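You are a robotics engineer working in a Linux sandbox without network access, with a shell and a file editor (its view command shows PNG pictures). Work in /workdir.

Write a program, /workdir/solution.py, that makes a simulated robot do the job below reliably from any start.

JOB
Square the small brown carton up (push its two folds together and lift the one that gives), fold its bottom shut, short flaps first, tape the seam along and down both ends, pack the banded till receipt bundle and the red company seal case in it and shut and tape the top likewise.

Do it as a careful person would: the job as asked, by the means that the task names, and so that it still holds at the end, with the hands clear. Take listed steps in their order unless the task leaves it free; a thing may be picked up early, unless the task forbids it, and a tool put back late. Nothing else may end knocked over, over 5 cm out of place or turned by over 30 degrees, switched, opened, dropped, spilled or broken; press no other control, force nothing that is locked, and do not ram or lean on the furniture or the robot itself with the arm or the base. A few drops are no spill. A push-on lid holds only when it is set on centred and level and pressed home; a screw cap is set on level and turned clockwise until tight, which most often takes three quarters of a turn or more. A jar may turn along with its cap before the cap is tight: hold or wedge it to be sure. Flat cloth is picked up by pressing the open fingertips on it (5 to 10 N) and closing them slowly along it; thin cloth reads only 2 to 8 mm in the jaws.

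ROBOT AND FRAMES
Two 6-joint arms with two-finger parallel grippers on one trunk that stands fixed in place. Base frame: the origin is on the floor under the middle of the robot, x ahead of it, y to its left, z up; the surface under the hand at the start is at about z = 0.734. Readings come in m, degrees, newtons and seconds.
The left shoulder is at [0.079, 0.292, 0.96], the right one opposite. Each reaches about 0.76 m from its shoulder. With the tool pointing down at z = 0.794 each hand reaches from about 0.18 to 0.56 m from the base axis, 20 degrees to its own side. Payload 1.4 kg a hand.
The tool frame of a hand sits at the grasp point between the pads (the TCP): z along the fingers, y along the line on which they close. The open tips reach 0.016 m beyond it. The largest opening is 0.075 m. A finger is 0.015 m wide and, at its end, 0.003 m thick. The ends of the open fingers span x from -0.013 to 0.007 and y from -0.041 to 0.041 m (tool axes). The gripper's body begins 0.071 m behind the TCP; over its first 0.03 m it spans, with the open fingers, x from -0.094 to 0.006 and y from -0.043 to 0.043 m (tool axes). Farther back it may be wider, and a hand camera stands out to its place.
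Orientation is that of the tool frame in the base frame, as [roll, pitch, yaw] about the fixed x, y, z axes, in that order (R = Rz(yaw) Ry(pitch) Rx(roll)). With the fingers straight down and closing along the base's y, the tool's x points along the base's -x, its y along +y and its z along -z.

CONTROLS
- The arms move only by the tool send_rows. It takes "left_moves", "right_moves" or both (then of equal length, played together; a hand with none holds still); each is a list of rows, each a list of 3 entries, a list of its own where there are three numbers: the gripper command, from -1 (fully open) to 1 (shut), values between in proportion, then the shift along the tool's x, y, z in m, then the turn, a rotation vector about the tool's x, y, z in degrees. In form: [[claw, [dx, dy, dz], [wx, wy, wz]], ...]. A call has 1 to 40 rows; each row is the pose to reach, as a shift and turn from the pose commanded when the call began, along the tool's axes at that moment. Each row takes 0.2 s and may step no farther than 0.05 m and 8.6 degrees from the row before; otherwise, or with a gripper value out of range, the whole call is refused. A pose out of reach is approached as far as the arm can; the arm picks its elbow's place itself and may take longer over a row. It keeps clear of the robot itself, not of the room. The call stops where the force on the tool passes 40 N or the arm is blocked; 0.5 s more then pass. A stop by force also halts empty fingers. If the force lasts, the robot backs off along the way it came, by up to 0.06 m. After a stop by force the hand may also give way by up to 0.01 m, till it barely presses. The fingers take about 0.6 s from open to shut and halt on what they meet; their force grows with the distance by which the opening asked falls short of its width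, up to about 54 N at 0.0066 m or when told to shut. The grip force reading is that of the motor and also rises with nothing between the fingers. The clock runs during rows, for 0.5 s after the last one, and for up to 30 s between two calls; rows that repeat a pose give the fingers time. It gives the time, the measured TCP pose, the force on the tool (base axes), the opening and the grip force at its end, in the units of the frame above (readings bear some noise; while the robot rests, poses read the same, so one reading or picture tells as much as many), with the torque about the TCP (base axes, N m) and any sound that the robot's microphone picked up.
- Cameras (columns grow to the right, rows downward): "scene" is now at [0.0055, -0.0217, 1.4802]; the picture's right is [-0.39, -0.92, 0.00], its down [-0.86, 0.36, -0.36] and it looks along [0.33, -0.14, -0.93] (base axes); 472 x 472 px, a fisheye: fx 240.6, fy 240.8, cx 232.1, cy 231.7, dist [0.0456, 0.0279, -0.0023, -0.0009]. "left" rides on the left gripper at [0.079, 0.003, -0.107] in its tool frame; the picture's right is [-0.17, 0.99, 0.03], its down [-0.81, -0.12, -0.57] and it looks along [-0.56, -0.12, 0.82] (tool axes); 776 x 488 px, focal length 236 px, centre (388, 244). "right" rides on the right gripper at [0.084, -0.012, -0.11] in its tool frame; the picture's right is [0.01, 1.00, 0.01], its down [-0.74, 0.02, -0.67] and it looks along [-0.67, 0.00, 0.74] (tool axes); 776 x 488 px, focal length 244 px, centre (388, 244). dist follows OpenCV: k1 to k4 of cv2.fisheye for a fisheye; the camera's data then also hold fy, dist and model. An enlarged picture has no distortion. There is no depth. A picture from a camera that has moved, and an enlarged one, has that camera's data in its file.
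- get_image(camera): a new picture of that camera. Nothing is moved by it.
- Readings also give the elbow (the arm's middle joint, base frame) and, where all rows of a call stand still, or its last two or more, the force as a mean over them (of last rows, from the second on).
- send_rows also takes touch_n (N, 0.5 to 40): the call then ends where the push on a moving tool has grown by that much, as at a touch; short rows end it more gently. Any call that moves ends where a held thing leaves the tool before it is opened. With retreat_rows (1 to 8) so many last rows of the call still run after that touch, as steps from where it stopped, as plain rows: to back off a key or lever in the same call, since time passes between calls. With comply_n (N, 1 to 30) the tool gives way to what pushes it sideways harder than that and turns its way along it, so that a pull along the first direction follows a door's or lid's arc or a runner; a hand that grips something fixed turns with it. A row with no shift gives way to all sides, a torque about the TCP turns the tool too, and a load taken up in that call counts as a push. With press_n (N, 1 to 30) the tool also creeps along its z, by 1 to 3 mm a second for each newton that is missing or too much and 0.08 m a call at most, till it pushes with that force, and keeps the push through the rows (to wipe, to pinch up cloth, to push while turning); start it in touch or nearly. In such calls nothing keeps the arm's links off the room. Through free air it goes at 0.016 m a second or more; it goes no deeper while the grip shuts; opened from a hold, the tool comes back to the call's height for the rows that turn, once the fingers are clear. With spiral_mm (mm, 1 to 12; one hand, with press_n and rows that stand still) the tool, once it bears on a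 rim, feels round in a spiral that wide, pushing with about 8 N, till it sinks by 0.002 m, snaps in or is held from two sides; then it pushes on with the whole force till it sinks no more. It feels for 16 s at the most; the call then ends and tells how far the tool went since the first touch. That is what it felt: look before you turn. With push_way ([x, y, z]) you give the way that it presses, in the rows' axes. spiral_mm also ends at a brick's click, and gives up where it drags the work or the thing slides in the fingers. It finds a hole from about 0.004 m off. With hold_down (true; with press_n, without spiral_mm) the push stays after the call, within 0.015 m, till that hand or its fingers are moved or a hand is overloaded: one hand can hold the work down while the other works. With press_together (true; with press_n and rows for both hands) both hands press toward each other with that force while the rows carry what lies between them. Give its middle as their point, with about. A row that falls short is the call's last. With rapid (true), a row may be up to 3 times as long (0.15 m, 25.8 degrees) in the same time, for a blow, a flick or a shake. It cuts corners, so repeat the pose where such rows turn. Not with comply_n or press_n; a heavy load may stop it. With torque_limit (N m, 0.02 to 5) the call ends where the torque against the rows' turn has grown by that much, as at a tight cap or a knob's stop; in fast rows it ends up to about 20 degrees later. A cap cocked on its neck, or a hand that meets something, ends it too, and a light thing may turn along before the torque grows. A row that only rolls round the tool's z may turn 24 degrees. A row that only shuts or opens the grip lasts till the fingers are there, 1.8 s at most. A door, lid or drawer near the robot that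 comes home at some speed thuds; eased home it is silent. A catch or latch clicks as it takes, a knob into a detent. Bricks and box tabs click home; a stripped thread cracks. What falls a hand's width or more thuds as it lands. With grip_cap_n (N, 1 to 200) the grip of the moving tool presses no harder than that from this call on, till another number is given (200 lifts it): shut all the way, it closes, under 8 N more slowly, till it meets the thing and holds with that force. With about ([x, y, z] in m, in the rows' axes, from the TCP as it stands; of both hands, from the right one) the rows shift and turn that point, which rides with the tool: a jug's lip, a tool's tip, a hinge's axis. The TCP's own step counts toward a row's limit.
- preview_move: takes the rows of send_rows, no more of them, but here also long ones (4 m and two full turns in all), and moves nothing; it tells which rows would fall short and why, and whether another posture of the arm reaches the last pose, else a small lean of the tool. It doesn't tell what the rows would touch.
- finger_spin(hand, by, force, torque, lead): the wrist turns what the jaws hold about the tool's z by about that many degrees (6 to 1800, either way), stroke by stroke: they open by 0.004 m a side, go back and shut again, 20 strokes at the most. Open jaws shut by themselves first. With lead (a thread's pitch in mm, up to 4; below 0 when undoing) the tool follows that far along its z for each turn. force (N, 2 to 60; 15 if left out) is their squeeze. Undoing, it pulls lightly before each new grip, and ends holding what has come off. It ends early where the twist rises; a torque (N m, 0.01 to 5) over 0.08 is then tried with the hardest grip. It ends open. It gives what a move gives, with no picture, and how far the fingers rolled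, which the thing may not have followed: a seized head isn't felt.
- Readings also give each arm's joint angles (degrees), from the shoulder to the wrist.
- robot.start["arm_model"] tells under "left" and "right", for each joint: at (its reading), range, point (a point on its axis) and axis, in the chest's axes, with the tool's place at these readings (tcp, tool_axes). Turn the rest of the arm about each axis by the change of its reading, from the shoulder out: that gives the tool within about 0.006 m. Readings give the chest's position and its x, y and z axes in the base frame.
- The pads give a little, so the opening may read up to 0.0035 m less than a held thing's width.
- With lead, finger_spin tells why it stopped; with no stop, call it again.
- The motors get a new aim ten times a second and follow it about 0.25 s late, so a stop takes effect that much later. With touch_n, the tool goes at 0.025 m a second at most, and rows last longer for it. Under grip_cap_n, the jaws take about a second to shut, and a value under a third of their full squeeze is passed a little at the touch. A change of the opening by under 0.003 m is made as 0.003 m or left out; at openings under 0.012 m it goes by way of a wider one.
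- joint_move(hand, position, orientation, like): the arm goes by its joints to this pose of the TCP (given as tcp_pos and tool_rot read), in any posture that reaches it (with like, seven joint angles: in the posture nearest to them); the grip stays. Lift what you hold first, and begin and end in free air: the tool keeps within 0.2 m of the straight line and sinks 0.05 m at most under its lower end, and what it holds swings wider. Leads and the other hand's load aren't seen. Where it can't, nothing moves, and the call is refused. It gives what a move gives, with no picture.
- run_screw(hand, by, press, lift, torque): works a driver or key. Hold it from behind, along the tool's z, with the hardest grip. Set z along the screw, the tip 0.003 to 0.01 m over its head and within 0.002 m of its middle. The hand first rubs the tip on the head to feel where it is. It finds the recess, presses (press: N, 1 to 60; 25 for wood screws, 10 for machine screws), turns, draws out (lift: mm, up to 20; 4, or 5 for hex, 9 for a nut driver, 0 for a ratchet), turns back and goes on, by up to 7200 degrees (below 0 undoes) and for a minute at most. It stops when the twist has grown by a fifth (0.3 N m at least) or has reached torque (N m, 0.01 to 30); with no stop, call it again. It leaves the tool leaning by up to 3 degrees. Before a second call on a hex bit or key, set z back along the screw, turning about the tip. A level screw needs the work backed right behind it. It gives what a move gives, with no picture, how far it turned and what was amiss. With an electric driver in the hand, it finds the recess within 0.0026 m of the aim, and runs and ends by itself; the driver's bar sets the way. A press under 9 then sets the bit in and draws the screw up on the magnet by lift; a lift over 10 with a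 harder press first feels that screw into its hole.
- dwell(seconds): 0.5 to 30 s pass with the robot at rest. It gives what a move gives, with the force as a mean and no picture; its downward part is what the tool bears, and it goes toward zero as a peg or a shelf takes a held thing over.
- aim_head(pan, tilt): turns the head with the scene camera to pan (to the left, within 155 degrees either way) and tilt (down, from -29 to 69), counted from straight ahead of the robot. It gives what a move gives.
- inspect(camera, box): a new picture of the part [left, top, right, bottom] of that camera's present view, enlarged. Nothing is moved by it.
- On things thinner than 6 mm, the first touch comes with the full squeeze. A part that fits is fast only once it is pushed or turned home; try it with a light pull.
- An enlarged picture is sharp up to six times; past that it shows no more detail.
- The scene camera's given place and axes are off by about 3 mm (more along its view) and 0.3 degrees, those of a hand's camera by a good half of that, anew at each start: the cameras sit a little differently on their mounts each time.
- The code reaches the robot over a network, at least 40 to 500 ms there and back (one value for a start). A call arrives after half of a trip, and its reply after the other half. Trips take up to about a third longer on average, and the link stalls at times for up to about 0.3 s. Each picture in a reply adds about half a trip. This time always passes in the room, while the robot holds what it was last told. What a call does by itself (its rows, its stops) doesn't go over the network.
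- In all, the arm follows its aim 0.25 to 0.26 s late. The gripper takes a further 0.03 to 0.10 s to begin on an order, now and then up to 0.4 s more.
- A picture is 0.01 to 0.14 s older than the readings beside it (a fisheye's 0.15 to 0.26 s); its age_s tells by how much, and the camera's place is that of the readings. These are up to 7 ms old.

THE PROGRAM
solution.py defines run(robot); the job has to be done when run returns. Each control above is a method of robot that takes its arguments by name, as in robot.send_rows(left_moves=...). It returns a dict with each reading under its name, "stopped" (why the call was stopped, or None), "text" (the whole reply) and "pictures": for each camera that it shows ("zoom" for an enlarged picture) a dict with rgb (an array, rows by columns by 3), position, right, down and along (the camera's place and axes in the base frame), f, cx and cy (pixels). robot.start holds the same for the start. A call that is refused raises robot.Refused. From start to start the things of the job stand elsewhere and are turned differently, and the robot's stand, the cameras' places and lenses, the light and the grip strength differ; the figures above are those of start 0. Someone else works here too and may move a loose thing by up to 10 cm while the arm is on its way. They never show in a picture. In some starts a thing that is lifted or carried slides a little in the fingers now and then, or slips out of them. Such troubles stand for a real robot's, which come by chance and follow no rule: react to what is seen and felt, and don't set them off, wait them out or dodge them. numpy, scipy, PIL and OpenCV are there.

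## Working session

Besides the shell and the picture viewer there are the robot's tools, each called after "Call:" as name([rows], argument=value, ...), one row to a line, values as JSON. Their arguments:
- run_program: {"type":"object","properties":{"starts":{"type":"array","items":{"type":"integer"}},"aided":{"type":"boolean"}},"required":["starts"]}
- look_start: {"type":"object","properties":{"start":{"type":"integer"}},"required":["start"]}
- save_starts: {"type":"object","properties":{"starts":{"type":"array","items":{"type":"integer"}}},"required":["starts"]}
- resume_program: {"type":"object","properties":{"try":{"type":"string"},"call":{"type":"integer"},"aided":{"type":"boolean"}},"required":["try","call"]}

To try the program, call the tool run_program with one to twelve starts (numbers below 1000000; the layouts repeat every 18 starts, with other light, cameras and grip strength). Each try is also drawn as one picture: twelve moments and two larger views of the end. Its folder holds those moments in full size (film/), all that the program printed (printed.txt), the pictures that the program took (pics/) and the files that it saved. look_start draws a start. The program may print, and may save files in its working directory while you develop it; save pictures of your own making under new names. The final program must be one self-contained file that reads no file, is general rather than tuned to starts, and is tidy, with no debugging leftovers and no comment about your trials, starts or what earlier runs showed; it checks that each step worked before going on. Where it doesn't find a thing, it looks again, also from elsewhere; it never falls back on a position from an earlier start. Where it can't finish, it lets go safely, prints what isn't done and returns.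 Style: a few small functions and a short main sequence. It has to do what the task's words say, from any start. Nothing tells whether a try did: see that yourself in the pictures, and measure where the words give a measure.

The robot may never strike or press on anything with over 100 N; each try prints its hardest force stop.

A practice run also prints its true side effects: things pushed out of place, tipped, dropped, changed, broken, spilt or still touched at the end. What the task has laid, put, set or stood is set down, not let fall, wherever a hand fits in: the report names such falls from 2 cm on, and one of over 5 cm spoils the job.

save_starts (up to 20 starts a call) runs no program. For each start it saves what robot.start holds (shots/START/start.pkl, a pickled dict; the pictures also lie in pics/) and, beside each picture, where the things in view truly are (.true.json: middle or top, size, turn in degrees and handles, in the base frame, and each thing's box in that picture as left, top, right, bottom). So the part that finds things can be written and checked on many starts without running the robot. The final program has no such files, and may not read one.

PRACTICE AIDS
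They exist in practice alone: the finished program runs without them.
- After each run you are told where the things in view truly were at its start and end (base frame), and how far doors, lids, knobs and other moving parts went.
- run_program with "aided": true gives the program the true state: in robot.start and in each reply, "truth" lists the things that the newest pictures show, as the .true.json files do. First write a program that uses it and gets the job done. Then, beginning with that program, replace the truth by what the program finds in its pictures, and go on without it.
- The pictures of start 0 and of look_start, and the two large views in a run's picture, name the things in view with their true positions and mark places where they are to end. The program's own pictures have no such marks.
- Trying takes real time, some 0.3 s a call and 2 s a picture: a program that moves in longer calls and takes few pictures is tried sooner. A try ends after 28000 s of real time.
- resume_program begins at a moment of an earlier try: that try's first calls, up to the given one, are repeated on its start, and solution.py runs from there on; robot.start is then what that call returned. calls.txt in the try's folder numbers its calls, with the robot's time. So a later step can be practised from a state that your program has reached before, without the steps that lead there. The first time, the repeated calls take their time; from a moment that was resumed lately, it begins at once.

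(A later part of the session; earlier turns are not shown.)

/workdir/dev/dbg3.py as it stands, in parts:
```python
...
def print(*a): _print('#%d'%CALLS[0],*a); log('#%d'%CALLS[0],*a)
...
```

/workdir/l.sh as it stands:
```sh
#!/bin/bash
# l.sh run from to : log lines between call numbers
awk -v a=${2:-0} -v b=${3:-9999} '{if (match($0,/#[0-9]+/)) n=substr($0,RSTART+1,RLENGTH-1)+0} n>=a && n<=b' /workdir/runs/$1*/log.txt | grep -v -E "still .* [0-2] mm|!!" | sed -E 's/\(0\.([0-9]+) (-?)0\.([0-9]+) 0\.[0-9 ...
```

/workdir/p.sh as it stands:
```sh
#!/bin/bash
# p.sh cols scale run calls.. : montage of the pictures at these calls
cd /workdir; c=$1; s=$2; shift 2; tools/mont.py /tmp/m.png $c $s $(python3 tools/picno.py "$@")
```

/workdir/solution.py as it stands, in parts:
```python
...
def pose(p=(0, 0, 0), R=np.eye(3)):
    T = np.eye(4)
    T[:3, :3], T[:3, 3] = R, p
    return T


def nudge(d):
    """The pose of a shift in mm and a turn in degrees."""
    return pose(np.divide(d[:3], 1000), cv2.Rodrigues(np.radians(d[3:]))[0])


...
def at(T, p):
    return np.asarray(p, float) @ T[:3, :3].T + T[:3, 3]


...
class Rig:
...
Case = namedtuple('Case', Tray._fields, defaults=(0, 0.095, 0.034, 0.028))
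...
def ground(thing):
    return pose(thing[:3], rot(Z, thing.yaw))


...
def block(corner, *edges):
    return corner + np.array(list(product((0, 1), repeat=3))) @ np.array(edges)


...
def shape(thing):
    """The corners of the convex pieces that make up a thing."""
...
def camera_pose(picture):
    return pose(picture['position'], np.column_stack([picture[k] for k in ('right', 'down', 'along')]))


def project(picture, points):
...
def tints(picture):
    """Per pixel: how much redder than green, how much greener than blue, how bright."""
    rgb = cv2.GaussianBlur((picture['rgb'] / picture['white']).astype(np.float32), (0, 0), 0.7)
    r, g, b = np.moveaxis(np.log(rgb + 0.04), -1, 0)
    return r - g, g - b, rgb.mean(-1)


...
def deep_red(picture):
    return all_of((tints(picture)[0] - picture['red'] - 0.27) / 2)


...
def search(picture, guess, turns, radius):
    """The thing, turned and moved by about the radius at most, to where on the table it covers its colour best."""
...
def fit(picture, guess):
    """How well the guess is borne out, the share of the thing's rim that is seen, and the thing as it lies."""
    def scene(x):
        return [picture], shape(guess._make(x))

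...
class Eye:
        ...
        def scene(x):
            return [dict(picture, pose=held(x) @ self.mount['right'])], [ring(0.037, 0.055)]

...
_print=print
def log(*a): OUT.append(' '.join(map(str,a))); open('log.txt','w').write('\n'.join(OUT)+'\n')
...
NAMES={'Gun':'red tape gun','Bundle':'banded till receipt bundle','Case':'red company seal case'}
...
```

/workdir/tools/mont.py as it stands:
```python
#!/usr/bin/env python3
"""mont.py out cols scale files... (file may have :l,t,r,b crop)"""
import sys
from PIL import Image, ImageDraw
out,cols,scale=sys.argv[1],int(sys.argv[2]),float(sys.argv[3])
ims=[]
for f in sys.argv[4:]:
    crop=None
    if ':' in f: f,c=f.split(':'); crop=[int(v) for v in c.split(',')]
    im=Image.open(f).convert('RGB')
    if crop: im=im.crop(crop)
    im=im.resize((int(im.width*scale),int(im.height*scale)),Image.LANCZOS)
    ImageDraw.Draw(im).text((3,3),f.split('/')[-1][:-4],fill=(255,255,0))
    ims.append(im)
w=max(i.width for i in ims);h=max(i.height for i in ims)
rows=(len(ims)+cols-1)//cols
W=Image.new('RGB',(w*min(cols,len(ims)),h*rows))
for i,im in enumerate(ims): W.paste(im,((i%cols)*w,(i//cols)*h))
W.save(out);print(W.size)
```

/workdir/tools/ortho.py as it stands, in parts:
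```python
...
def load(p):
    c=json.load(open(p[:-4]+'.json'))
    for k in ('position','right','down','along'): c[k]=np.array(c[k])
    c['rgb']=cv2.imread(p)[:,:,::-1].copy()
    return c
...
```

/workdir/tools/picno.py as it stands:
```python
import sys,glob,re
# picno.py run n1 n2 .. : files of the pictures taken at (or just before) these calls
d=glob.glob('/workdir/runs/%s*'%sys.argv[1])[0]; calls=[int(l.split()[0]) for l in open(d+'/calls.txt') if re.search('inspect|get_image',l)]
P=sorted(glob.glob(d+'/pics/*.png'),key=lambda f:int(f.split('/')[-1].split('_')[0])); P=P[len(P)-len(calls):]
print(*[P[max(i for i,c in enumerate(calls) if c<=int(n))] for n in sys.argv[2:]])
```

Call:
run_program(starts=[2,3,5,6,17,1], aided=true)

```text
start 2: the program ran to its end; ended at 1191 s after 539 calls; force stops 0; side effects: none; picture: runs/091_start2/film.png
truly, at the start (base frame, m): small brown carton middle [0.314, -0.157, 0.734], turned -108.0 degrees; banded till receipt bundle middle [0.46, 0.186, 0.756], turned -115.0 degrees; small brown carton inside top [0.271, -0.144, 0.81], turned -108.0 degrees; red company seal case middle [0.357, 0.219, 0.75], turned 125.0 degrees; small brown carton left wall middle [0.323, -0.129, 0.74], turned to 2.0 degrees (shut 90.0, open 0.0); small brown carton left bottom flap middle [0.242, -0.103, 0.74], turned to 0.0 degrees (shut 90.0, open 0.0); outgoing goods tray middle [0.411, 0.165, 0.738], turned 88.0 degrees; small brown carton front bottom flap middle [0.229, -0.131, 0.734], turned to 0.0 degrees (shut 90.0, open 0.0); small brown carton left top flap middle [0.404, -0.154, 0.74], turned to 0.0 degrees (shut 90.0, open 0.0); small brown carton back wall middle [0.269, -0.3, 0.743], turned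 to 178.0 degrees (shut 90.0, open 0.0); small brown carton front top flap middle [0.399, -0.184, 0.734], turned to 0.0 degrees (shut 90.0, open 0.0); small brown carton back bottom flap middle [0.184, -0.274, 0.743], turned to 0.0 degrees (shut 90.0, open 0.0); small brown carton back top flap middle [0.353, -0.327, 0.743], turned to 0.0 degrees (shut 90.0, open 0.0); carton leaflet middle [0.661, -0.278, 0.865], turned -82.0 degrees
truly, at the end (base frame, m): small brown carton middle [0.478, -0.092, 0.784], turned -50.0 degrees; red company seal case middle [0.41, -0.139, 0.79], turned -138.0 degrees; red tape gun middle [0.329, -0.606, 0.761], turned 12.0 degrees
truly, parts that move: small brown carton left wall turns from 90 (shut) to 0 (open) degrees: 2 at the start, 2 to 129.3 on the way, 87.4 at the end; small brown carton left bottom flap turns from 90 (shut) to 0 (open) degrees: 0 at the start, -0.4 to 164.3 on the way, 90.2 at the end; small brown carton front bottom flap turns from 90 (shut) to 0 (open) degrees: 0 at the start, -4.1 to 90.4 on the way, 90.1 at the end; small brown carton left top flap turns from 90 (shut) to 0 (open) degrees: 0 at the start, -1.7 to 163.3 on the way, 93.6 at the end; small brown carton back wall turns from 90 (shut) to 0 (open) degrees: 178 at the start, 50.7 to 178 on the way, 92.6 at the end; small brown carton front top flap turns from 90 (shut) to 0 (open) degrees: 0 at the start, -12.5 to 90.4 on the way, 90.4 at the end; small brown carton back bottom flap turns from 90 (shut) to 0 (open) degrees: 0 at the start, -14 to 90.4 on the way, 90.1 at the end; small brown carton back top flap turns from 90 (shut) to 0 (open) degrees: 0 at the start, -0.8 to 90.4 on the way, 90.4 at the end
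#57   !! ["right hand out of reach, approached as far as the arm can: row 24 (row 24: the arm would meet the robot's body; short by 0.007 m and 6.0 degrees)"] ['look_round:626', 'swing:251', 'move:246']
#232   !! ['right hand out of reach, approached as far as the arm can: row 5 (row 5: the arm would meet the other arm; short by 0.009 m and 1.0 degrees)'] ['tape:936', 'roll:918', 'move:246']
#241 use_gun: an arm falls short
#277   !! ['right hand out of reach, approached as far as the arm can: row 4 (row 4: the arm would meet the other arm; short by 0.007 m and 1.0 degrees)'] ['tape:936', 'roll:918', 'move:246']
#286 use_gun: an arm falls short
#532   !! ["right hand out of reach, approached as far as the arm can: row 1 (row 1: the arm can't take that pose from this posture; short by 0.0 m and 3.0 degrees)"] ['carry_gun:1242', 'set_gun:904', 'grip:258']
#538 OK

start 3: the program ran to its end; ended at 570 s after 239 calls; force stops 0; side effects: none; picture: runs/091_start3/film.png
truly, at the start (base frame, m): small brown carton middle [0.455, -0.065, 0.724], turned -75.0 degrees; banded till receipt bundle middle [0.528, 0.183, 0.747], turned 130.0 degrees; small brown carton inside top [0.412, -0.076, 0.801], turned -75.0 degrees; red company seal case middle [0.619, 0.2, 0.74], turned -54.0 degrees; small brown carton front bottom flap middle [0.37, -0.088, 0.724], turned to 0.0 degrees (shut 90.0, open 0.0); small brown carton left bottom flap middle [0.366, -0.058, 0.731], turned to 0.0 degrees (shut 90.0, open 0.0); small brown carton back bottom flap middle [0.409, -0.232, 0.733], turned to 0.0 degrees (shut 90.0, open 0.0); small brown carton left wall middle [0.448, -0.035, 0.731], turned to 2.0 degrees (shut 90.0, open 0.0); small brown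 carton back wall middle [0.494, -0.209, 0.733], turned to 178.0 degrees (shut 90.0, open 0.0); small brown carton left top flap middle [0.53, -0.013, 0.731], turned to 0.0 degrees (shut 90.0, open 0.0); small brown carton front top flap middle [0.541, -0.041, 0.724], turned to 0.0 degrees (shut 90.0, open 0.0); small brown carton back top flap middle [0.58, -0.186, 0.733], turned to 0.0 degrees (shut 90.0, open 0.0); carton leaflet middle [0.778, -0.192, 0.855], turned -92.0 degrees; outgoing goods tray middle [0.541, 0.24, 0.728], turned -66.0 degrees
truly, at the end (base frame, m): small brown carton middle [0.367, -0.185, 0.849], turned -53.0 degrees; banded till receipt bundle middle [0.528, 0.183, 0.747], turned 131.0 degrees; small brown carton inside top [0.428, -0.139, 0.893], turned -53.0 degrees; red company seal case middle [0.619, 0.2, 0.74], turned -54.0 degrees; red tape gun middle [0.422, -0.6, 0.751], turned 40.0 degrees; outgoing goods tray middle [0.541, 0.24, 0.728], turned -66.0 degrees; small brown carton left wall middle [0.366, -0.056, 0.849], turned to 87.4 degrees (shut 90.0, open 0.0); small brown carton left bottom flap middle [0.388, -0.087, 0.893], turned to 94.5 degrees (shut 90.0, open 0.0)
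truly, parts that move: small brown carton front bottom flap turns from 90 (shut) to 0 (open) degrees: 0 at the start, -5.5 to 90.4 on the way, 90.4 at the end; small brown carton left bottom flap turns from 90 (shut) to 0 (open) degrees: 0 at the start, 0 to 163.7 on the way, 94.5 at the end; small brown carton back bottom flap turns from 90 (shut) to 0 (open) degrees: 0 at the start, -13.1 to 90.5 on the way, 90.4 at the end; small brown carton left wall turns from 90 (shut) to 0 (open) degrees: 2 at the start, 2 to 130.4 on the way, 87.4 at the end; small brown carton back wall turns from 90 (shut) to 0 (open) degrees: 178 at the start, 49.6 to 178 on the way, 92.6 at the end; small brown carton left top flap turns from 90 (shut) to 0 (open) degrees: 0 at the start, -1.4 to 0 on the way, -1.3 at the end; small brown carton front top flap turns from 90 (shut) to 0 (open) degrees: 0 at the start, -0.3 to 3.4 on the way, 1.4 at the end; small brown carton back top flap turns from 90 (shut) to 0 (open) degrees: 0 at the start, -1.1 to 2.2 on the way, -0.5 at the end
#222   !! ['right hand out of reach, approached as far as the arm can: row 12 (row 12: the arm would meet the other arm; short by 0.006 m and 1.0 degrees)'] ['tape:936', 'roll:918', 'move:246']
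#230 use_gun: an arm falls short
#236   !! ['left hand out of reach, approached as far as the arm can: row 13 (row 13: joint 4 at its end (1 is at the shoulder); short by 0.021 m and 5.0 degrees)'] ['park:273', 'swing:251', 'move:246']
#238 TROUBLE in 5 tape_seam an arm falls short

start 5: the program ran to its end; ended at 1203 s after 463 calls; force stops 0; side effects: none; picture: runs/091_start5/film.png
truly, at the start (base frame, m): small brown carton middle [0.416, -0.154, 0.737], turned -97.0 degrees; banded till receipt bundle middle [0.422, 0.169, 0.761], turned -172.0 degrees; small brown carton inside top [0.372, -0.149, 0.814], turned -97.0 degrees; red company seal case middle [0.522, 0.22, 0.755], turned -51.0 degrees; small brown carton back wall middle [0.399, -0.303, 0.746], turned to 178.0 degrees (shut 90.0, open 0.0); small brown carton back bottom flap middle [0.311, -0.292, 0.746], turned to 0.0 degrees (shut 90.0, open 0.0); small brown carton front bottom flap middle [0.328, -0.143, 0.737], turned to 0.0 degrees (shut 90.0, open 0.0); small brown carton left bottom flap middle [0.336, -0.114, 0.743], turned to 0.0 degrees (shut 90.0, open 0.0); small brown carton left wall middle [0.42, -0.124, 0.743], turned to 2.0 degrees (shut 90.0, open 0.0); small brown carton back top flap middle [0.487, -0.313, 0.746], turned to 0.0 degrees (shut 90.0, open 0.0); small brown carton front top flap middle [0.505, -0.164, 0.737], turned to 0.0 degrees (shut 90.0, open 0.0); small brown carton left top flap middle [0.504, -0.134, 0.743], turned to 0.0 degrees (shut 90.0, open 0.0); outgoing goods tray middle [0.442, 0.223, 0.742], turned -46.0 degrees; carton leaflet middle [0.722, -0.216, 0.868], turned -82.0 degrees; red tape gun middle [0.472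, -0.57, 0.764], turned -24.0 degrees
truly, at the end (base frame, m): small brown carton middle [0.367, -0.161, 0.862], turned -50.0 degrees; banded till receipt bundle middle [0.422, 0.171, 0.761], turned -172.0 degrees; small brown carton inside top [0.425, -0.112, 0.906], turned -50.0 degrees; red company seal case middle [0.522, 0.222, 0.755], turned -51.0 degrees; red tape gun middle [0.437, -0.612, 0.764], turned 30.0 degrees
truly, parts that move: small brown carton back wall turns from 90 (shut) to 0 (open) degrees: 178 at the start, 49.8 to 178 on the way, 92.6 at the end; small brown carton back bottom flap turns from 90 (shut) to 0 (open) degrees: 0 at the start, -14.3 to 90.5 on the way, 90.4 at the end; small brown carton front bottom flap turns from 90 (shut) to 0 (open) degrees: 0 at the start, -5.6 to 90.4 on the way, 90.4 at the end; small brown carton left bottom flap turns from 90 (shut) to 0 (open) degrees: 0 at the start, 0 to 164.6 on the way, 95.5 at the end; small brown carton left wall turns from 90 (shut) to 0 (open) degrees: 2 at the start, 2 to 130.2 on the way, 87.4 at the end; small brown carton back top flap turns from 90 (shut) to 0 (open) degrees: 0 at the start, -0.3 to 3.3 on the way, 0.7 at the end; small brown carton front top flap turns from 90 (shut) to 0 (open) degrees: 0 at the start, -0.9 to 3.5 on the way, 0.8 at the end; small brown carton left top flap turns from 90 (shut) to 0 (open) degrees: 0 at the start, -1.4 to 0 on the way, -1.2 at the end
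#221   !! ['right hand out of reach, approached as far as the arm can: row 14 (row 14: the arm would meet the other arm; short by 0.004 m and 1.0 degrees)'] ['tape:936', 'roll:918', 'move:246']
#230 use_gun: an arm falls short
#266   !! ['right hand out of reach, approached as far as the arm can: row 9 (row 9: the arm would meet the other arm; short by 0.008 m and 1.0 degrees)'] ['tape:936', 'roll:918', 'move:246']
#275 use_gun: an arm falls short
#311   !! ['right hand out of reach, approached as far as the arm can: row 12 (row 12: the arm would meet the other arm; short by 0.004 m and 1.0 degrees)'] ['tape:936', 'roll:918', 'move:246']
#320 use_gun: an arm falls short
#356   !! ['right hand out of reach, approached as far as the arm can: row 9 (row 9: the arm would meet the other arm; short by 0.006 m and 1.0 degrees)'] ['tape:936', 'roll:918', 'move:246']
#365 use_gun: an arm falls short
#401   !! ['right hand out of reach, approached as far as the arm can: row 8 (row 8: the arm would meet the other arm; short by 0.008 m and 1.0 degrees)'] ['tape:936', 'roll:918', 'move:246']
#410 use_gun: an arm falls short
#446   !! ['right hand out of reach, approached as far as the arm can: row 14 (row 14: the arm would meet the other arm; short by 0.007 m and 1.0 degrees)'] ['tape:936', 'roll:918', 'move:246']
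#455 use_gun: an arm falls short
#463 TROUBLE in 5 tape_seam 6 tries have failed

start 6: the program ran to its end; ended at 1137 s after 469 calls; force stops 0; side effects: none; picture: runs/091_start6/film.png
truly, at the start (base frame, m): small brown carton middle [0.521, -0.214, 0.738], turned -116.0 degrees; banded till receipt bundle middle [0.489, 0.04, 0.76], turned 49.0 degrees; small brown carton inside top [0.48, -0.195, 0.815], turned -116.0 degrees; red company seal case middle [0.599, 0.024, 0.754], turned -120.0 degrees; small brown carton back bottom flap middle [0.376, -0.311, 0.747], turned to 0.0 degrees (shut 90.0, open 0.0); small brown carton right bottom flap middle [0.366, -0.34, 0.741], turned to -0.0 degrees (shut 90.0, open 0.0); small brown carton front bottom flap middle [0.441, -0.176, 0.738], turned to 0.0 degrees (shut 90.0, open 0.0); small brown carton back wall middle [0.456, -0.349, 0.747], turned to 178.0 degrees (shut 90.0, open 0.0); small brown carton left bottom flap middle [0.457, -0.15, 0.744], turned to 0.0 degrees (shut 90.0, open 0.0); small brown carton left wall middle [0.534, -0.187, 0.744], turned to 2.0 degrees (shut 90.0, open 0.0); small brown carton back top flap middle [0.536, -0.388, 0.747], turned to 0.0 degrees (shut 90.0, open 0.0); small brown carton front top flap middle [0.601, -0.253, 0.738], turned to 0.0 degrees (shut 90.0, open 0.0); small brown carton left top flap middle [0.61, -0.224, 0.744], turned to 0.0 degrees (shut 90.0, open 0.0)
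truly, at the end (base frame, m): small brown carton middle [0.489, -0.11, 0.789], turned -47.0 degrees; red company seal case middle [0.428, -0.172, 0.797], turned 42.0 degrees
truly, parts that move: small brown carton back bottom flap turns from 90 (shut) to 0 (open) degrees: 0 at the start, -14.8 to 90.6 on the way, 90.1 at the end; small brown carton right bottom flap turns from 90 (shut) to 0 (open) degrees: -0 at the start, -0 to 163.8 on the way, 89.7 at the end; small brown carton front bottom flap turns from 90 (shut) to 0 (open) degrees: 0 at the start, -5.7 to 90.4 on the way, 90 at the end; small brown carton back wall turns from 90 (shut) to 0 (open) degrees: 178 at the start, 45 to 178 on the way, 92.6 at the end; small brown carton left bottom flap turns from 90 (shut) to 0 (open) degrees: 0 at the start, 0 to 162.7 on the way, 89.7 at the end; small brown carton left wall turns from 90 (shut) to 0 (open) degrees: 2 at the start, 2 to 135 on the way, 87.4 at the end; small brown carton back top flap turns from 90 (shut) to 0 (open) degrees: 0 at the start, -0.7 to 90.4 on the way, 90.4 at the end; small brown carton front top flap turns from 90 (shut) to 0 (open) degrees: 0 at the start, -15.4 to 90.4 on the way, 90.3 at the end
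#271   !! ["left hand out of reach, approached as far as the arm can: row 1 (row 1: the arm can't take that pose from this posture; short by 0.0 m and 3.0 degrees)"] ['attempt:1170', 'stand_up:782', 'grip:258']
#290   !! ['stopped in row 7 (left hand): the held thing left the tool; the commanded pose is now the measured one'] ['attempt:1170', 'bring_near:975', 'move:246']
#292 bring_near: stopped in row 7 (left hand): the held thing left the tool; the commanded pose is now the measured one
#469 OK

start 17: the program ran to its end; ended at 774 s after 352 calls; force stops 0; side effects: none; picture: runs/091_start17/film.png
truly, at the start (base frame, m): banded till receipt bundle middle [0.57, 0.044, 0.758], turned 22.0 degrees; small brown carton inside top [0.483, -0.199, 0.812], turned -129.0 degrees; red company seal case middle [0.563, 0.125, 0.751], turned -142.0 degrees; small brown carton back bottom flap middle [0.354, -0.287, 0.745], turned to 0.0 degrees (shut 90.0, open 0.0); small brown carton back wall middle [0.423, -0.343, 0.745], turned to 178.0 degrees (shut 90.0, open 0.0); small brown carton right bottom flap middle [0.338, -0.313, 0.738], turned to -0.0 degrees (shut 90.0, open 0.0); small brown carton back top flap middle [0.492, -0.399, 0.745], turned to 0.0 degrees (shut 90.0, open 0.0); small brown carton front bottom flap middle [0.449, -0.171, 0.735], turned to 0.0 degrees (shut 90.0, open 0.0); small brown carton left bottom flap middle [0.471, -0.15, 0.742], turned to 0.0 degrees (shut 90.0, open 0.0); small brown carton left wall middle [0.537, -0.204, 0.742], turned to 2.0 degrees (shut 90.0, open 0.0); small brown carton front top flap middle [0.587, -0.283, 0.735], turned to 0.0 degrees (shut 90.0, open 0.0); small brown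 carton left top flap middle [0.603, -0.257, 0.742], turned to 0.0 degrees (shut 90.0, open 0.0); red tape gun middle [0.504, -0.649, 0.763], turned -40.0 degrees
truly, at the end (base frame, m): small brown carton middle [0.464, -0.106, 0.786], turned -50.0 degrees; banded till receipt bundle middle [0.41, -0.156, 0.758], turned 42.0 degrees; small brown carton inside top [0.405, -0.155, 0.741], turned -50.0 degrees; red company seal case middle [0.424, 0.301, 0.747], turned 180.0 degrees; small brown carton back top flap middle [0.35, -0.208, 0.875], turned to 1.1 degrees (shut 90.0, open 0.0); small brown carton back wall middle [0.35, -0.208, 0.786], turned to 92.6 degrees (shut 90.0, open 0.0); red tape gun middle [0.422, -0.668, 0.763], turned 10.0 degrees
truly, parts that move: small brown carton back bottom flap turns from 90 (shut) to 0 (open) degrees: 0 at the start, -12.7 to 90.4 on the way, 90.4 at the end; small brown carton back wall turns from 90 (shut) to 0 (open) degrees: 178 at the start, 50.7 to 178 on the way, 92.6 at the end; small brown carton right bottom flap turns from 90 (shut) to 0 (open) degrees: -0 at the start, -0 to 165.6 on the way, 91.9 at the end; small brown carton back top flap turns from 90 (shut) to 0 (open) degrees: 0 at the start, -0.3 to 2.5 on the way, 1.1 at the end; small brown carton front bottom flap turns from 90 (shut) to 0 (open) degrees: 0 at the start, -6.4 to 90.4 on the way, 90.3 at the end; small brown carton left bottom flap turns from 90 (shut) to 0 (open) degrees: 0 at the start, 0 to 163.3 on the way, 90.5 at the end; small brown carton left wall turns from 90 (shut) to 0 (open) degrees: 2 at the start, 2 to 129.3 on the way, 87.4 at the end; small brown carton front top flap turns from 90 (shut) to 0 (open) degrees: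 0 at the start, -13.1 to 3.6 on the way, -10.8 at the end
#294 pack: the left hand does not hold what it should
#352 TROUBLE in 8 pack_goods the case is not to be seen as it should be

start 1: the program ran to its end; ended at 939 s after 430 calls; force stops 0; side effects: none; picture: runs/091_start1/film.png
truly, at the start (base frame, m): small brown carton middle [0.546, -0.217, 0.728], turned -94.0 degrees; banded till receipt bundle middle [0.623, 0.161, 0.751], turned 99.0 degrees; small brown carton inside top [0.502, -0.214, 0.805], turned -94.0 degrees; red company seal case middle [0.522, 0.099, 0.745], turned -166.0 degrees; small brown carton left bottom flap middle [0.464, -0.181, 0.735], turned to 0.0 degrees (shut 90.0, open 0.0); small brown carton front bottom flap middle [0.458, -0.211, 0.728], turned to 0.0 degrees (shut 90.0, open 0.0); small brown carton back bottom flap middle [0.448, -0.36, 0.737], turned to 0.0 degrees (shut 90.0, open 0.0); small brown carton left wall middle [0.548, -0.187, 0.735], turned to 2.0 degrees (shut 90.0, open 0.0); small brown carton back wall middle [0.536, -0.366, 0.737], turned to 178.0 degrees (shut 90.0, open 0.0); small brown carton left top flap middle [0.633, -0.192, 0.735], turned to 0.0 degrees (shut 90.0, open 0.0); small brown carton front top flap middle [0.635, -0.223, 0.728], turned to 0.0 degrees (shut 90.0, open 0.0); small brown carton back top flap middle [0.625, -0.372, 0.737], turned to 0.0 degrees (shut 90.0, open 0.0)
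truly, at the end (base frame, m): small brown carton middle [0.488, -0.08, 0.779], turned -48.0 degrees; banded till receipt bundle middle [0.431, -0.142, 0.751], turned -136.0 degrees; small brown carton inside top [0.431, -0.131, 0.734], turned -48.0 degrees; red company seal case middle [0.401, 0.257, 0.741], turned 178.0 degrees; small brown carton back top flap middle [0.379, -0.187, 0.868], turned to 0.8 degrees (shut 90.0, open 0.0)
truly, parts that move: small brown carton left bottom flap turns from 90 (shut) to 0 (open) degrees: 0 at the start, 0 to 164.4 on the way, 89.9 at the end; small brown carton front bottom flap turns from 90 (shut) to 0 (open) degrees: 0 at the start, -6.9 to 90.3 on the way, 90.2 at the end; small brown carton back bottom flap turns from 90 (shut) to 0 (open) degrees: 0 at the start, -16.1 to 90.3 on the way, 90.2 at the end; small brown carton left wall turns from 90 (shut) to 0 (open) degrees: 2 at the start, 2 to 129.6 on the way, 87.4 at the end; small brown carton back wall turns from 90 (shut) to 0 (open) degrees: 178 at the start, 50.4 to 178 on the way, 92.6 at the end; small brown carton left top flap turns from 90 (shut) to 0 (open) degrees: 0 at the start, -1.4 to 0 on the way, -1.3 at the end; small brown carton front top flap turns from 90 (shut) to 0 (open) degrees: 0 at the start, -16.4 to 3.7 on the way, -10.5 at the end; small brown carton back top flap turns from 90 (shut) to 0 (open) degrees: 0 at the start, -0.1 to 1.6 on the way, 0.8 at the end
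#358 pack: the left hand does not hold what it should
#374 pack: the left hand does not hold what it should
#390 pack: the left hand does not hold what it should
#406 pack: the left hand does not hold what it should
#422 pack: the left hand does not hold what it should
#430 TROUBLE in 8 pack_goods 6 tries have failed
```

```bash
cd /workdir && ./l.sh 091_start1 300 380 | head -50; echo; ./l.sh 091_start17 250 352 | head -40
```

```text
 #302 see 0.81 (436 -294 -90 90 90 0 0 0 0 90) | RBF=93 RW=87
=== #302 t=725 7 stand
 #303 see 0.81 (436 -295 -90 90 90 0 0 0 0 90) | RBF=93 RW=87
 #313 see 0.97 (430 -133 -47 0 90 1 0 -10 -0 90) | 
=== #313 t=751 8 pack_goods
 #319 see 0.91 (623 161 99 0.117 0.050 0.040) | ([0.623, 0.161, 0.751], 99.0, 0)
 #320 see 0.94 (431 -133 -47 0 90 0 1 -9 -0 90) | 
 #332 see 0.93 (431 -133 -47 0 90 0 1 -9 -0 90) | 
 item ('banded', array([ 8., -7., 17.]), 92.0, 0) ('red co', array([-109., 222., 11.]), 62.0, 0)
 lane 0.32
 #336 see 0.88 (522 099 14 0.092 0.034 0.028) | ([0.523, 0.099, 0.745], -166.0, 0)
 place 5 (400 260 0)
 #340 still 0.43 8 mm 0
 #342 still 0.94 4 mm 0
 #353 see 0.98 (402 262 -2 0.089 0.027 0.026) | ([0.4, 0.261, 0.741], 179.0, 0)
 #354 see 0.93 (430 -133 -48 0 90 1 1 -10 -0 90) | 
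#358 pack: the left hand does not hold what it should
 #365 see 0.92 (431 -133 -48 0 90 1 1 -10 -0 90) | 
 item ('banded', array([ 8., -7., 17.]), 92.0, 0) ('red co', array([-311., 238., 7.]), 47.0, 0)
 lane 0.0
 #369 see 0.96 (402 260 -1 0.089 0.027 0.026) | ([0.4, 0.259, 0.741], 179.0, 0)
 #370 see 0.94 (431 -133 -47 0 90 0 1 -9 -0 90) | 
#374 pack: the left hand does not hold what it should
 #301 see 0.93 (399 -158 -50 0 90 1 -0 -11 -0 90) | BW=93 [ 0.408 -0.157 0.786] y-50.0
 item ('banded', array([-336., 307., 13.]), 48.0, 0) ('red co', array([-123., 324., 10.]), 80.0, 0)
 lane 0.04
 #305 see 0.86 (417 295 -2 0.125 0.054 0.042) | ([0.425, 0.301, 0.754], -2.0, 0)
 #306 see 0.91 (399 -158 -50 0 90 1 -0 -11 -0 90) | BW=93 [ 0.408 -0.157 0.786] y-50.0
 #318 see 0.92 (398 -158 -50 0 90 1 -0 -11 -0 90) | BW=93 [ 0.407 -0.157 0.786] y-50.0
 item ('banded', array([ 4., 3., 17.]), 92.0, 0) ('red co', array([-123., 325., 10.]), 80.0, 0)
 lane 0.41
 #322 see 0.98 (566 142 30 0.087 0.029 0.027) | ([0.575, 0.148, 0.751], -150.0, 0)
 place 4 (420 300 0)
 #326 still 0.45 38 mm 1
 #339 see 0.43 (423 299 8 0.091 0.032 0.027) | ([0.424, 0.301, 0.747], 180.0, 0)
 #342 see 0.43 (423 299 8 0.091 0.032 0.027) | ([0.424, 0.301, 0.747], 180.0, 0)
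 #347 see 0.52 (424 301 181 0.089 0.030 0.027) | ([0.424, 0.301, 0.747], 180.0, 0)
 #352 see 0.00 (538 185 72 0.095 0.034 0.028) | ([0.424, 0.301, 0.747], 180.0, 0)
#352 TROUBLE in 8 pack_goods the case is not to be seen as it should be

 #255 see 0.74 (394 -266 -101 90 90 0 0 0 0 90) | FBF=90 RBF=93 RW=87
=== #255 t=593 7 stand
 #256 see 0.76 (394 -266 -101 90 90 0 0 0 0 90) | RBF=93 RW=87
 #266 see 0.94 (399 -158 -50 0 90 1 -0 -12 -0 90) | BW=93 [ 0.408 -0.157 0.786] y-50.0
=== #266 t=620 8 pack_goods
 #272 see 0.97 (564 062 14 0.122 0.054 0.042) | ([0.572, 0.066, 0.758], 14.0, 0)
 place 4 (420 300 0)
 #276 still 0.35 23 mm 6
 #289 see 0.87 (419 295 -0 0.125 0.054 0.042) | ([0.427, 0.301, 0.754], 0.0, 0)
 #290 see 0.93 (399 -158 -50 0 90 1 -0 -11 -0 90) | BW=93 [ 0.408 -0.157 0.786] y-50.0
#294 pack: the left hand does not hold what it should
 #301 see 0.93 (399 -158 -50 0 90 1 -0 -11 -0 90) | BW=93 [ 0.408 -0.157 0.786] y-50.0
 item ('banded', array([-336., 307., 13.]), 48.0, 0) ('red co', array([-123., 324., 10.]), 80.0, 0)
 lane 0.04
 #305 see 0.86 (417 295 -2 0.125 0.054 0.042) | ([0.425, 0.301, 0.754], -2.0, 0)
 #306 see 0.91 (399 -158 -50 0 90 1 -0 -11 -0 90) | BW=93 [ 0.408 -0.157 0.786] y-50.0
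 #318 see 0.92 (398 -158 -50 0 90 1 -0 -11 -0 90) | BW=93 [ 0.407 -0.157 0.786] y-50.0
 item ('banded', array([ 4., 3., 17.]), 92.0, 0) ('red co', array([-123., 325., 10.]), 80.0, 0)
 lane 0.41
 #322 see 0.98 (566 142 30 0.087 0.029 0.027) | ([0.575, 0.148, 0.751], -150.0, 0)
 place 4 (420 300 0)
 #326 still 0.45 38 mm 1
 #339 see 0.43 (423 299 8 0.091 0.032 0.027) | ([0.424, 0.301, 0.747], 180.0, 0)
 #342 see 0.43 (423 299 8 0.091 0.032 0.027) | ([0.424, 0.301, 0.747], 180.0, 0)
 #347 see 0.52 (424 301 181 0.089 0.030 0.027) | ([0.424, 0.301, 0.747], 180.0, 0)
 #352 see 0.00 (538 185 72 0.095 0.034 0.028) | ([0.424, 0.301, 0.747], 180.0, 0)
#352 TROUBLE in 8 pack_goods the case is not to be seen as it should be
```

```bash
cd /workdir; ./p.sh 3 0.7 091_start1 353 356 369 && cp /tmp/m.png /tmp/m1.png; ./p.sh 3 0.7 091_start17 289 292 339; grep -n -E "^ *(35[5-8]) " runs/091_start1/calls.txt | cut -c1-300; python3 - <<'E'
import pickle,numpy as np
np.set_printoptions(precision=3,suppress=True)
for r,a,b in (('091_start1',343,360),('091_start17',280,312)):
  for L in pickle.load(open('/workdir/runs/%s/J.pkl'%r,'rb')):
    if a<=L[0]<=b and L[1]=='left': print(L[0],L[6][-3:],'op %.1f'%(L[8]*1000),L[9][:3,3],((L[10]-L[9])[:3,3]*1000).round())
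E
```

```text
(990, 330)
(990, 330)
355:355 829.8 s send_rows
356:356 829.9 s inspect
357:357 832.2 s send_rows
358:358 833.6 s send_rows
343 ['approach', 'swing', 'move'] op 61.3 [0.479 0.088 0.838] [ 1. -3.  2.]
344 ['bring_near', 'pick_up', 'move'] op 61.3 [0.492 0.091 0.759] [-0.  3. -0.]
345 ['pick_up', 'take', 'grip'] op 35.1 [0.492 0.091 0.759] [-0.  3. -0.]
346 ['attempt', 'bring_near', 'move'] op 35.1 [0.355 0.26  0.834] [-2. -2. -2.]
347 ['attempt', 'bring_near', 'move'] op 34.9 [0.369 0.26  0.755] [-3. -0. -1.]
348 ['attempt', 'bring_near', 'grip'] op 75.0 [0.369 0.26  0.755] [-2. -0. -1.]
349 ['attempt', 'bring_near', 'move'] op 75.0 [0.355 0.26  0.834] [6. 0. 3.]
350 ['park', 'swing', 'move'] op 75.0 [0.169 0.488 1.036] [ 1. -0.  3.]
355 ['approach', 'swing', 'move'] op 55.0 [0.391 0.263 0.832] [ 1. -5. -0.]
357 ['pack', 'pick_up', 'move'] op 55.0 [0.377 0.263 0.753] [-0. -5. -2.]
358 ['pick_up', 'take', 'grip'] op 35.1 [0.377 0.263 0.753] [-0. -5. -2.]
359 ['attempt', 'let_go', 'grip'] op 47.1 [0.377 0.263 0.753] [-1. -5. -2.]
360 ['attempt', 'let_go', 'move'] op 47.1 [0.393 0.259 0.849] [ 3. -3.  1.]
280 ['bring_near', 'pick_up', 'move'] op 74.5 [0.529 0.053 0.777] [-1. -1.  1.]
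281 ['pick_up', 'take', 'grip'] op 53.9 [0.529 0.053 0.777] [-1. -1.  2.]
282 ['attempt', 'bring_near', 'move'] op 53.9 [0.344 0.3   0.843] [-8. -1. -1.]
283 ['attempt', 'bring_near', 'move'] op 53.9 [0.384 0.3   0.773] [-1. -1.  2.]
284 ['attempt', 'bring_near', 'grip'] op 74.8 [0.384 0.3   0.773] [-1. -1.  3.]
285 ['attempt', 'bring_near', 'move'] op 74.8 [0.344 0.3   0.843] [5. 1. 4.]
286 ['park', 'swing', 'move'] op 74.8 [0.169 0.488 1.036] [2. 1. 3.]
291 ['approach', 'swing', 'move'] op 74.8 [0.408 0.296 0.854] [ 1. -6. -3.]
293 ['pack', 'pick_up', 'move'] op 74.8 [0.394 0.296 0.775] [ 1. -6. 11.]
294 ['pick_up', 'take', 'grip'] op 0.0 [0.394 0.296 0.775] [-0. -4. 11.]
295 ['attempt', 'let_go', 'grip'] op 11.9 [0.394 0.296 0.775] [ 0. -5. 11.]
296 ['attempt', 'let_go', 'move'] op 11.9 [0.412 0.291 0.884] [ 6. -5. -2.]
297 ['let_go', 'swing', 'move'] op 11.9 [0.42  0.291 0.972] [ 5. -4.  1.]
300 ['park', 'swing', 'move'] op 11.9 [0.169 0.488 1.036] [-3.  0.  7.]
307 ['approach', 'swing', 'move'] op 75.1 [0.406 0.296 0.854] [ 1. -4. -1.]
309 ['pack', 'pick_up', 'move'] op 75.1 [0.392 0.296 0.775] [-2. -3. -0.]
310 ['pick_up', 'take', 'grip'] op 54.2 [0.392 0.296 0.775] [-1. -2. -0.]
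311 ['attempt', 'pack', 'move'] op 54.2 [0.406 0.296 1.01 ] [-3. -2. -3.]
312 ['approach', 'swing', 'move'] op 54.2 [ 0.372 -0.158  1.008] [ -6.   2. -11.]
```

View /tmp/m1.png

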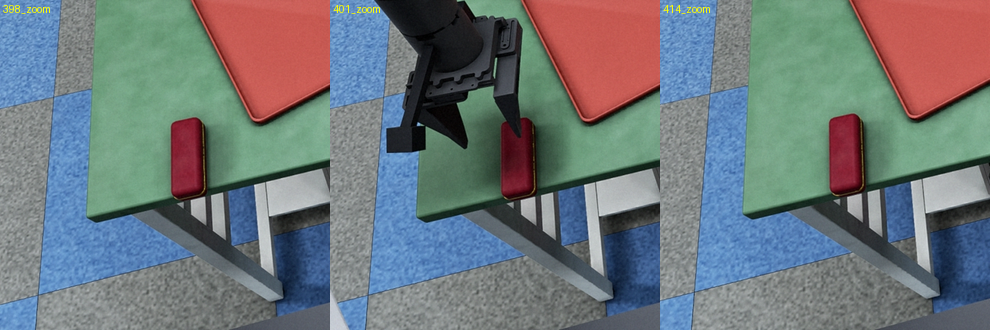

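View /tmp/m.png

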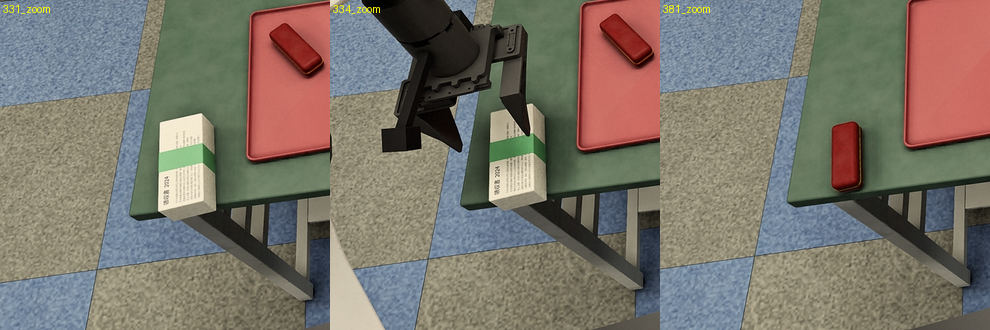

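```bash
cd /workdir && cat > /tmp/s5.py <<'E'
import sys,json; sys.path[:0]=['/workdir','/workdir/tools']
from solution import *
from solution import _print
L=[l for l in pickle.load(open('runs/091_start17/L.pkl','rb')) if l['n']==339][0]
p=L['p']; c=Case(*L['thing'][1]); _print(p['red'],p['rgb'].shape,p['white'])
px=project(p,shape(c)[0]); x0,y0=(px.min(0)-20).astype(int); x1,y1=(px.max(0)+20).astype(int)
r=tints(p)[0]; _print(r[(y0+y1)//2,x0:x1:2].round(2))
a=p['rgb'].copy(); cv2.polylines(a,[cv2.convexHull(px.astype(np.int32))],True,(255,255,0),1)
ims=[a,np.dstack([deep_red(p)*255]*3),np.dstack([np.clip(r*150,0,255)]*3)]
cv2.imwrite('/tmp/m.png',cv2.resize(np.hstack([i[y0:y1,x0:x1] for i in ims]).astype(np.uint8)[...,::-1],None,fx=2.5,fy=2.5))
S=set()
for f in glob.glob('shots/*/pics/*scene.true.json'):
    D=json.load(open(f))
    for t in (D if isinstance(D,list) else D.get('things',[])):
        if t['name'] in (NAMES['Bundle'],NAMES['Case']): S.add((t['name'][:5],tuple(t['size']),t.get('tilt')))
_print(sorted(S))
E
python3 /tmp/s5.py
```

```text
0.61537373 (472, 472, 3) [235.227 230.263 216.981]
[-0.14 -0.14 -0.14 -0.14 -0.13 -0.14 -0.14 -0.15 -0.15 -0.15 -0.15 -0.16 -0.16 -0.16 -0.16 -0.15  0.04  0.9   1.13  1.21  1.2   1.2   1.14  1.11  1.09  1.07  1.06  1.05  1.08  1.08  1.07  1.    1.1
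  1.32  1.39  1.39  0.87  0.22  0.59  0.06 -0.19 -0.18 -0.19 -0.17 -0.18 -0.17 -0.18 -0.18 -0.17 -0.17 -0.18 -0.18]
[('bande', (0.116, 0.05, 0.041), 0), ('bande', (0.118, 0.051, 0.04), 0), ('bande', (0.119, 0.051, 0.042), 0), ('bande', (0.119, 0.052, 0.041), 0), ('bande', (0.121, 0.052, 0.041), 0), ('bande', (0.122, 0.053, 0.04), 0), ('bande', (0.122, 0.053, 0.044), 0), ('bande', (0.124, 0.054, 0.041), 0), ('bande', (0.124, 0.054, 0.042), 0), ('bande', (0.124, 0.054, 0.043), 0), ('bande', (0.126, 0.055, 0.04), 0), ('bande', (0.126, 0.055, 0.042), 0), ('bande', (0.127, 0.055, 0.04), 0), ('bande', (0.127, 0.055, 0.041), 0), ('bande', (0.129, 0.056, 0.042), 0), ('bande', (0.13, 0.056, 0.044), 0), ('bande', (0.131, 0.057, 0.043), 0), ('bande', (0.131, 0.057, 0.044), 0), ('red c', (0.088, 0.031, 0.026), 0), ('red c', (0.09, 0.032, 0.026), 0), ('red c', (0.09, 0.032, 0.027), 0), ('red c', (0.091, 0.033, 0.027), 0), ('red c', (0.092, 0.033, 0.027), 0), ('red c', (0.093, 0.033, 0.027), 0), ('red c', (0.094, 0.034, 0.028), 0), ('red c', (0.095, 0.034, 0.028), 0), ('red c', (0.096, 0.034, 0.028), 0), ('red c', (0.097, 0.035, 0.029), 0), ('red c', (0.098, 0.035, 0.029), 0), ('red c', (0.1, 0.036, 0.029), 0), ('red c', (0.102, 0.036, 0.03), 0), ('red c', (0.103, 0.037, 0.03), 0)]
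```

View /tmp/m.png

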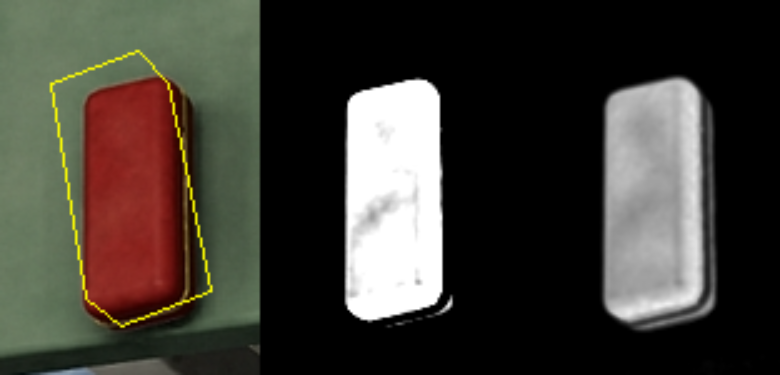

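```bash
cd /workdir && cat tools/picno.py; ls runs/091_start1/pics | head -5; cat runs/091_start1/pics/398_zoom.json 2>/dev/null | head -c 600; ls runs/091_start1; grep -h -E "see .*0\.0[23][0-9] 0\.0[23][0-9]\)" runs/0[89]*/log.txt | wc -l
```

```text
import sys,glob,re
# picno.py run n1 n2 .. : files of the pictures taken at (or just before) these calls
d=glob.glob('/workdir/runs/%s*'%sys.argv[1])[0]; calls=[int(l.split()[0]) for l in open(d+'/calls.txt') if re.search('inspect|get_image',l)]
P=sorted(glob.glob(d+'/pics/*.png'),key=lambda f:int(f.split('/')[-1].split('_')[0])); P=P[len(P)-len(calls):]
print(*[P[max(i for i,c in enumerate(calls) if c<=int(n))] for n in sys.argv[2:]])
000_left.json
000_left.png
000_right.json
000_right.png
000_scene.json
{"position": [0.0185, -0.0172, 1.4897], "right": [-0.2577, -0.9662, 0.0], "down": [-0.836, 0.2229, -0.5015], "along": [0.4845, -0.1292, -0.8652], "f": 941.6, "cx": 701.0, "cy": 87.1, "age_s": 0.165}D.pkl
J.pkl
P.pkl
S104.pkl
S115.pkl
S126.pkl
S198.pkl
S294.pkl
S302.pkl
S313.pkl
S82.pkl
calls.txt
film
film.png
log.txt
pics
printed.txt
solution.py
19
```

```bash
cd /workdir && cat > tools/goods.py <<'E'
import sys,json,subprocess; sys.path[:0]=['/workdir','/workdir/tools']
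import solution
from solution import *
from solution import _print
def pic(d,n,E,name='scene'):
    f=subprocess.check_output(['python3','tools/picno.py',d.split('/')[-1]+'/.',str(n)],text=True).strip() if 0 else None
    calls=[int(l.split()[0]) for l in open(d+'/calls.txt') if re.search('inspect|get_image',l)]
    P=sorted(glob.glob(d+'/pics/*.png'),key=lambda f:int(f.split('/')[-1].split('_')[0])); P=P[len(P)-len(calls):]
    f=P[max(i for i,c in enumerate(calls) if c<=n)]; p=json.load(open(f[:-4]+'.json')); p['rgb']=cv2.imread(f)[...,::-1].copy()
    T=camera_pose(p); p.update(pose=pose(T[:3,3])@nudge(E['error']['scene'])@pose(R=T[:3,:3]),white=E['white']['scene'],red=E.get('red',0)); return p
def data():
    for d in sorted(glob.glob('runs/0[89]*_start*')):
        if not os.path.exists(d+'/D.pkl') or not glob.glob(d+'/S*.pkl'): continue
        S=pickle.load(open(max(glob.glob(d+'/S*.pkl'),key=lambda f:int(f.split('/S')[1][:-4])),'rb')); E=S['eye']; z=S['S']['carton'][1][2]; first=None
        for l in open(d+'/log.txt'):
            m=re.match(r' #(\d+) see (\S+) \(([^)]*)\) \| (\(.*\))',l)
            if m and len(m[3].split())==7:
                n=int(m[1]); t=list(map(float,m[3].split())); T=eval(m[4])
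                if first is None: first=n; r=tints(pic(d,n-3,E))[0]; E['red']=np.median(r[r>.35])
                yield d[5:],n,pic(d,n,E),(Case if t[4]<.11 else Bundle)(T[0][0],T[0][1],z+.004,T[1])
if __name__=='__main__':
    pickle.dump([(a,n,p,type(t).__name__,tuple(t)) for a,n,p,t in data()],open('/tmp/goods.pkl','wb'))
E
python3 tools/goods.py; cat > /tmp/s6.py <<'E'
import sys; sys.path[:0]=['/workdir','/workdir/tools']
import solution
from solution import *
from solution import _print
D=[(a,n,p,globals()[k](*t)) for a,n,p,k,t in pickle.load(open('/tmp/goods.pkl','rb'))]
sh=solution.shape
def mk(lo,hi):
    def f(t):
        if isinstance(t,Case): return [at(ground(t), block([-0.5, -0.5, lo], X, Y, Z*(hi-lo)) * t[4:])]
        return sh(t)
    return f
for a,n,p,t in D:
    if not isinstance(t,Case) or (a=='091_start1' and n>370): continue
    o=''
    for lo,hi in ((0,1),(.5,.85),(.3,.85)):
        solution.shape=mk(lo,hi); R=[fit(p,t._replace(x=t.x+d[0],y=t.y+d[1],yaw=t.yaw+d[2])) for d in ((0,0,0),(.005,-.005,8),(-.005,.005,-8))]
        w=max(R,key=lambda r:abs(r[2].yaw-t.yaw)); o+=' | %.2f %3.0f %3.0f %3.0f  %.0f %.0f %.0f'%(min(r[1] for r in R),(w[2].x-t.x)*1e3,(w[2].y-t.y)*1e3,w[2].yaw-t.yaw,*np.multiply(w[2][4:],1e3))
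    _print(a[:3],a[9:],n,o)
E
python3 /tmp/s6.py
```

```text
084 12 282  | 0.92  -6  -1   0  92 33 28 | 0.81  -8  -3   0  100 39 29 | 0.83  -7  -1   0  98 37 28
084 3 281  | 0.96   2  -5  -1  90 30 26 | 0.92  -3  -7  -0  92 41 29 | 0.92  -0  -6  -0  91 37 29
084 4 291  | 0.88  -5  -6  -1  90 29 27 | 0.76  -7  -7  -1  97 35 28 | 0.77  -6  -6  -1  95 33 28
087 11 297  | 1.00  -7  -4   0  91 31 27 | 0.85 -11  -6   0  98 41 29 | 0.85  -9  -5   0  96 38 29
087 17 311  | 0.86  -9  -4  -0  86 30 27 | 0.91 -12  -6  -1  96 33 28 | 0.93 -10  -5  -1  93 32 28
087 17 328  | 0.48  -5  -5   3  90 27 26 | 1.00  -9  -7   0  88 30 27 | 1.00  -7  -6  -0  86 28 27
091 1 336  | 0.88  -1  -0  -0  92 34 28 | 0.88  -3  -1  -0  101 34 28 | 0.88  -2  -0  -0  99 34 28
091 1 353  | 0.96  -0  -0  -2  88 27 26 | 0.98  -2  -2   0  94 31 28 | 0.98  -1  -1  -0  92 29 27
091 1 369  | 0.88   0  -0  -2  88 27 26 | 0.98  -2  -3   0  94 31 28 | 0.98  -1  -2   0  92 30 27
091 17 322  | 0.98  -9  -6  -0  87 29 27 | 0.93 -12  -7  -0  96 31 28 | 0.93 -10  -6  -0  93 31 28
091 17 339  | 0.44  -2  -2   5  90 31 27 | 1.00 -10  -7  -0  88 29 27 | 1.00  -8  -6  -0  86 28 27
091 17 342  | 0.44  -2  -2   5  90 31 27 | 1.00 -10  -7  -0  88 29 27 | 1.00  -8  -6  -0  86 28 27
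091 17 347  | 0.44  -1  -2   4  90 31 27 | 1.00  -9  -7  -0  88 29 27 | 1.00  -8  -6  -0  86 28 27
091 17 352  | 0.73  -6  -5   1  90 24 26 | 1.00 -10  -7  -0  88 30 27 | 1.00  -8  -6  -0  86 28 27
091 2 387  | 0.95  -6  -5   0  95 31 27 | 0.91  -8  -6   0  96 39 29 | 0.98  -7  -5   0  96 37 28
091 6 318  | 0.88 -10   1  -1  91 29 27 | 0.69 -14   1  -0  99 36 28 | 0.74 -12   1  -0  96 34 28
```

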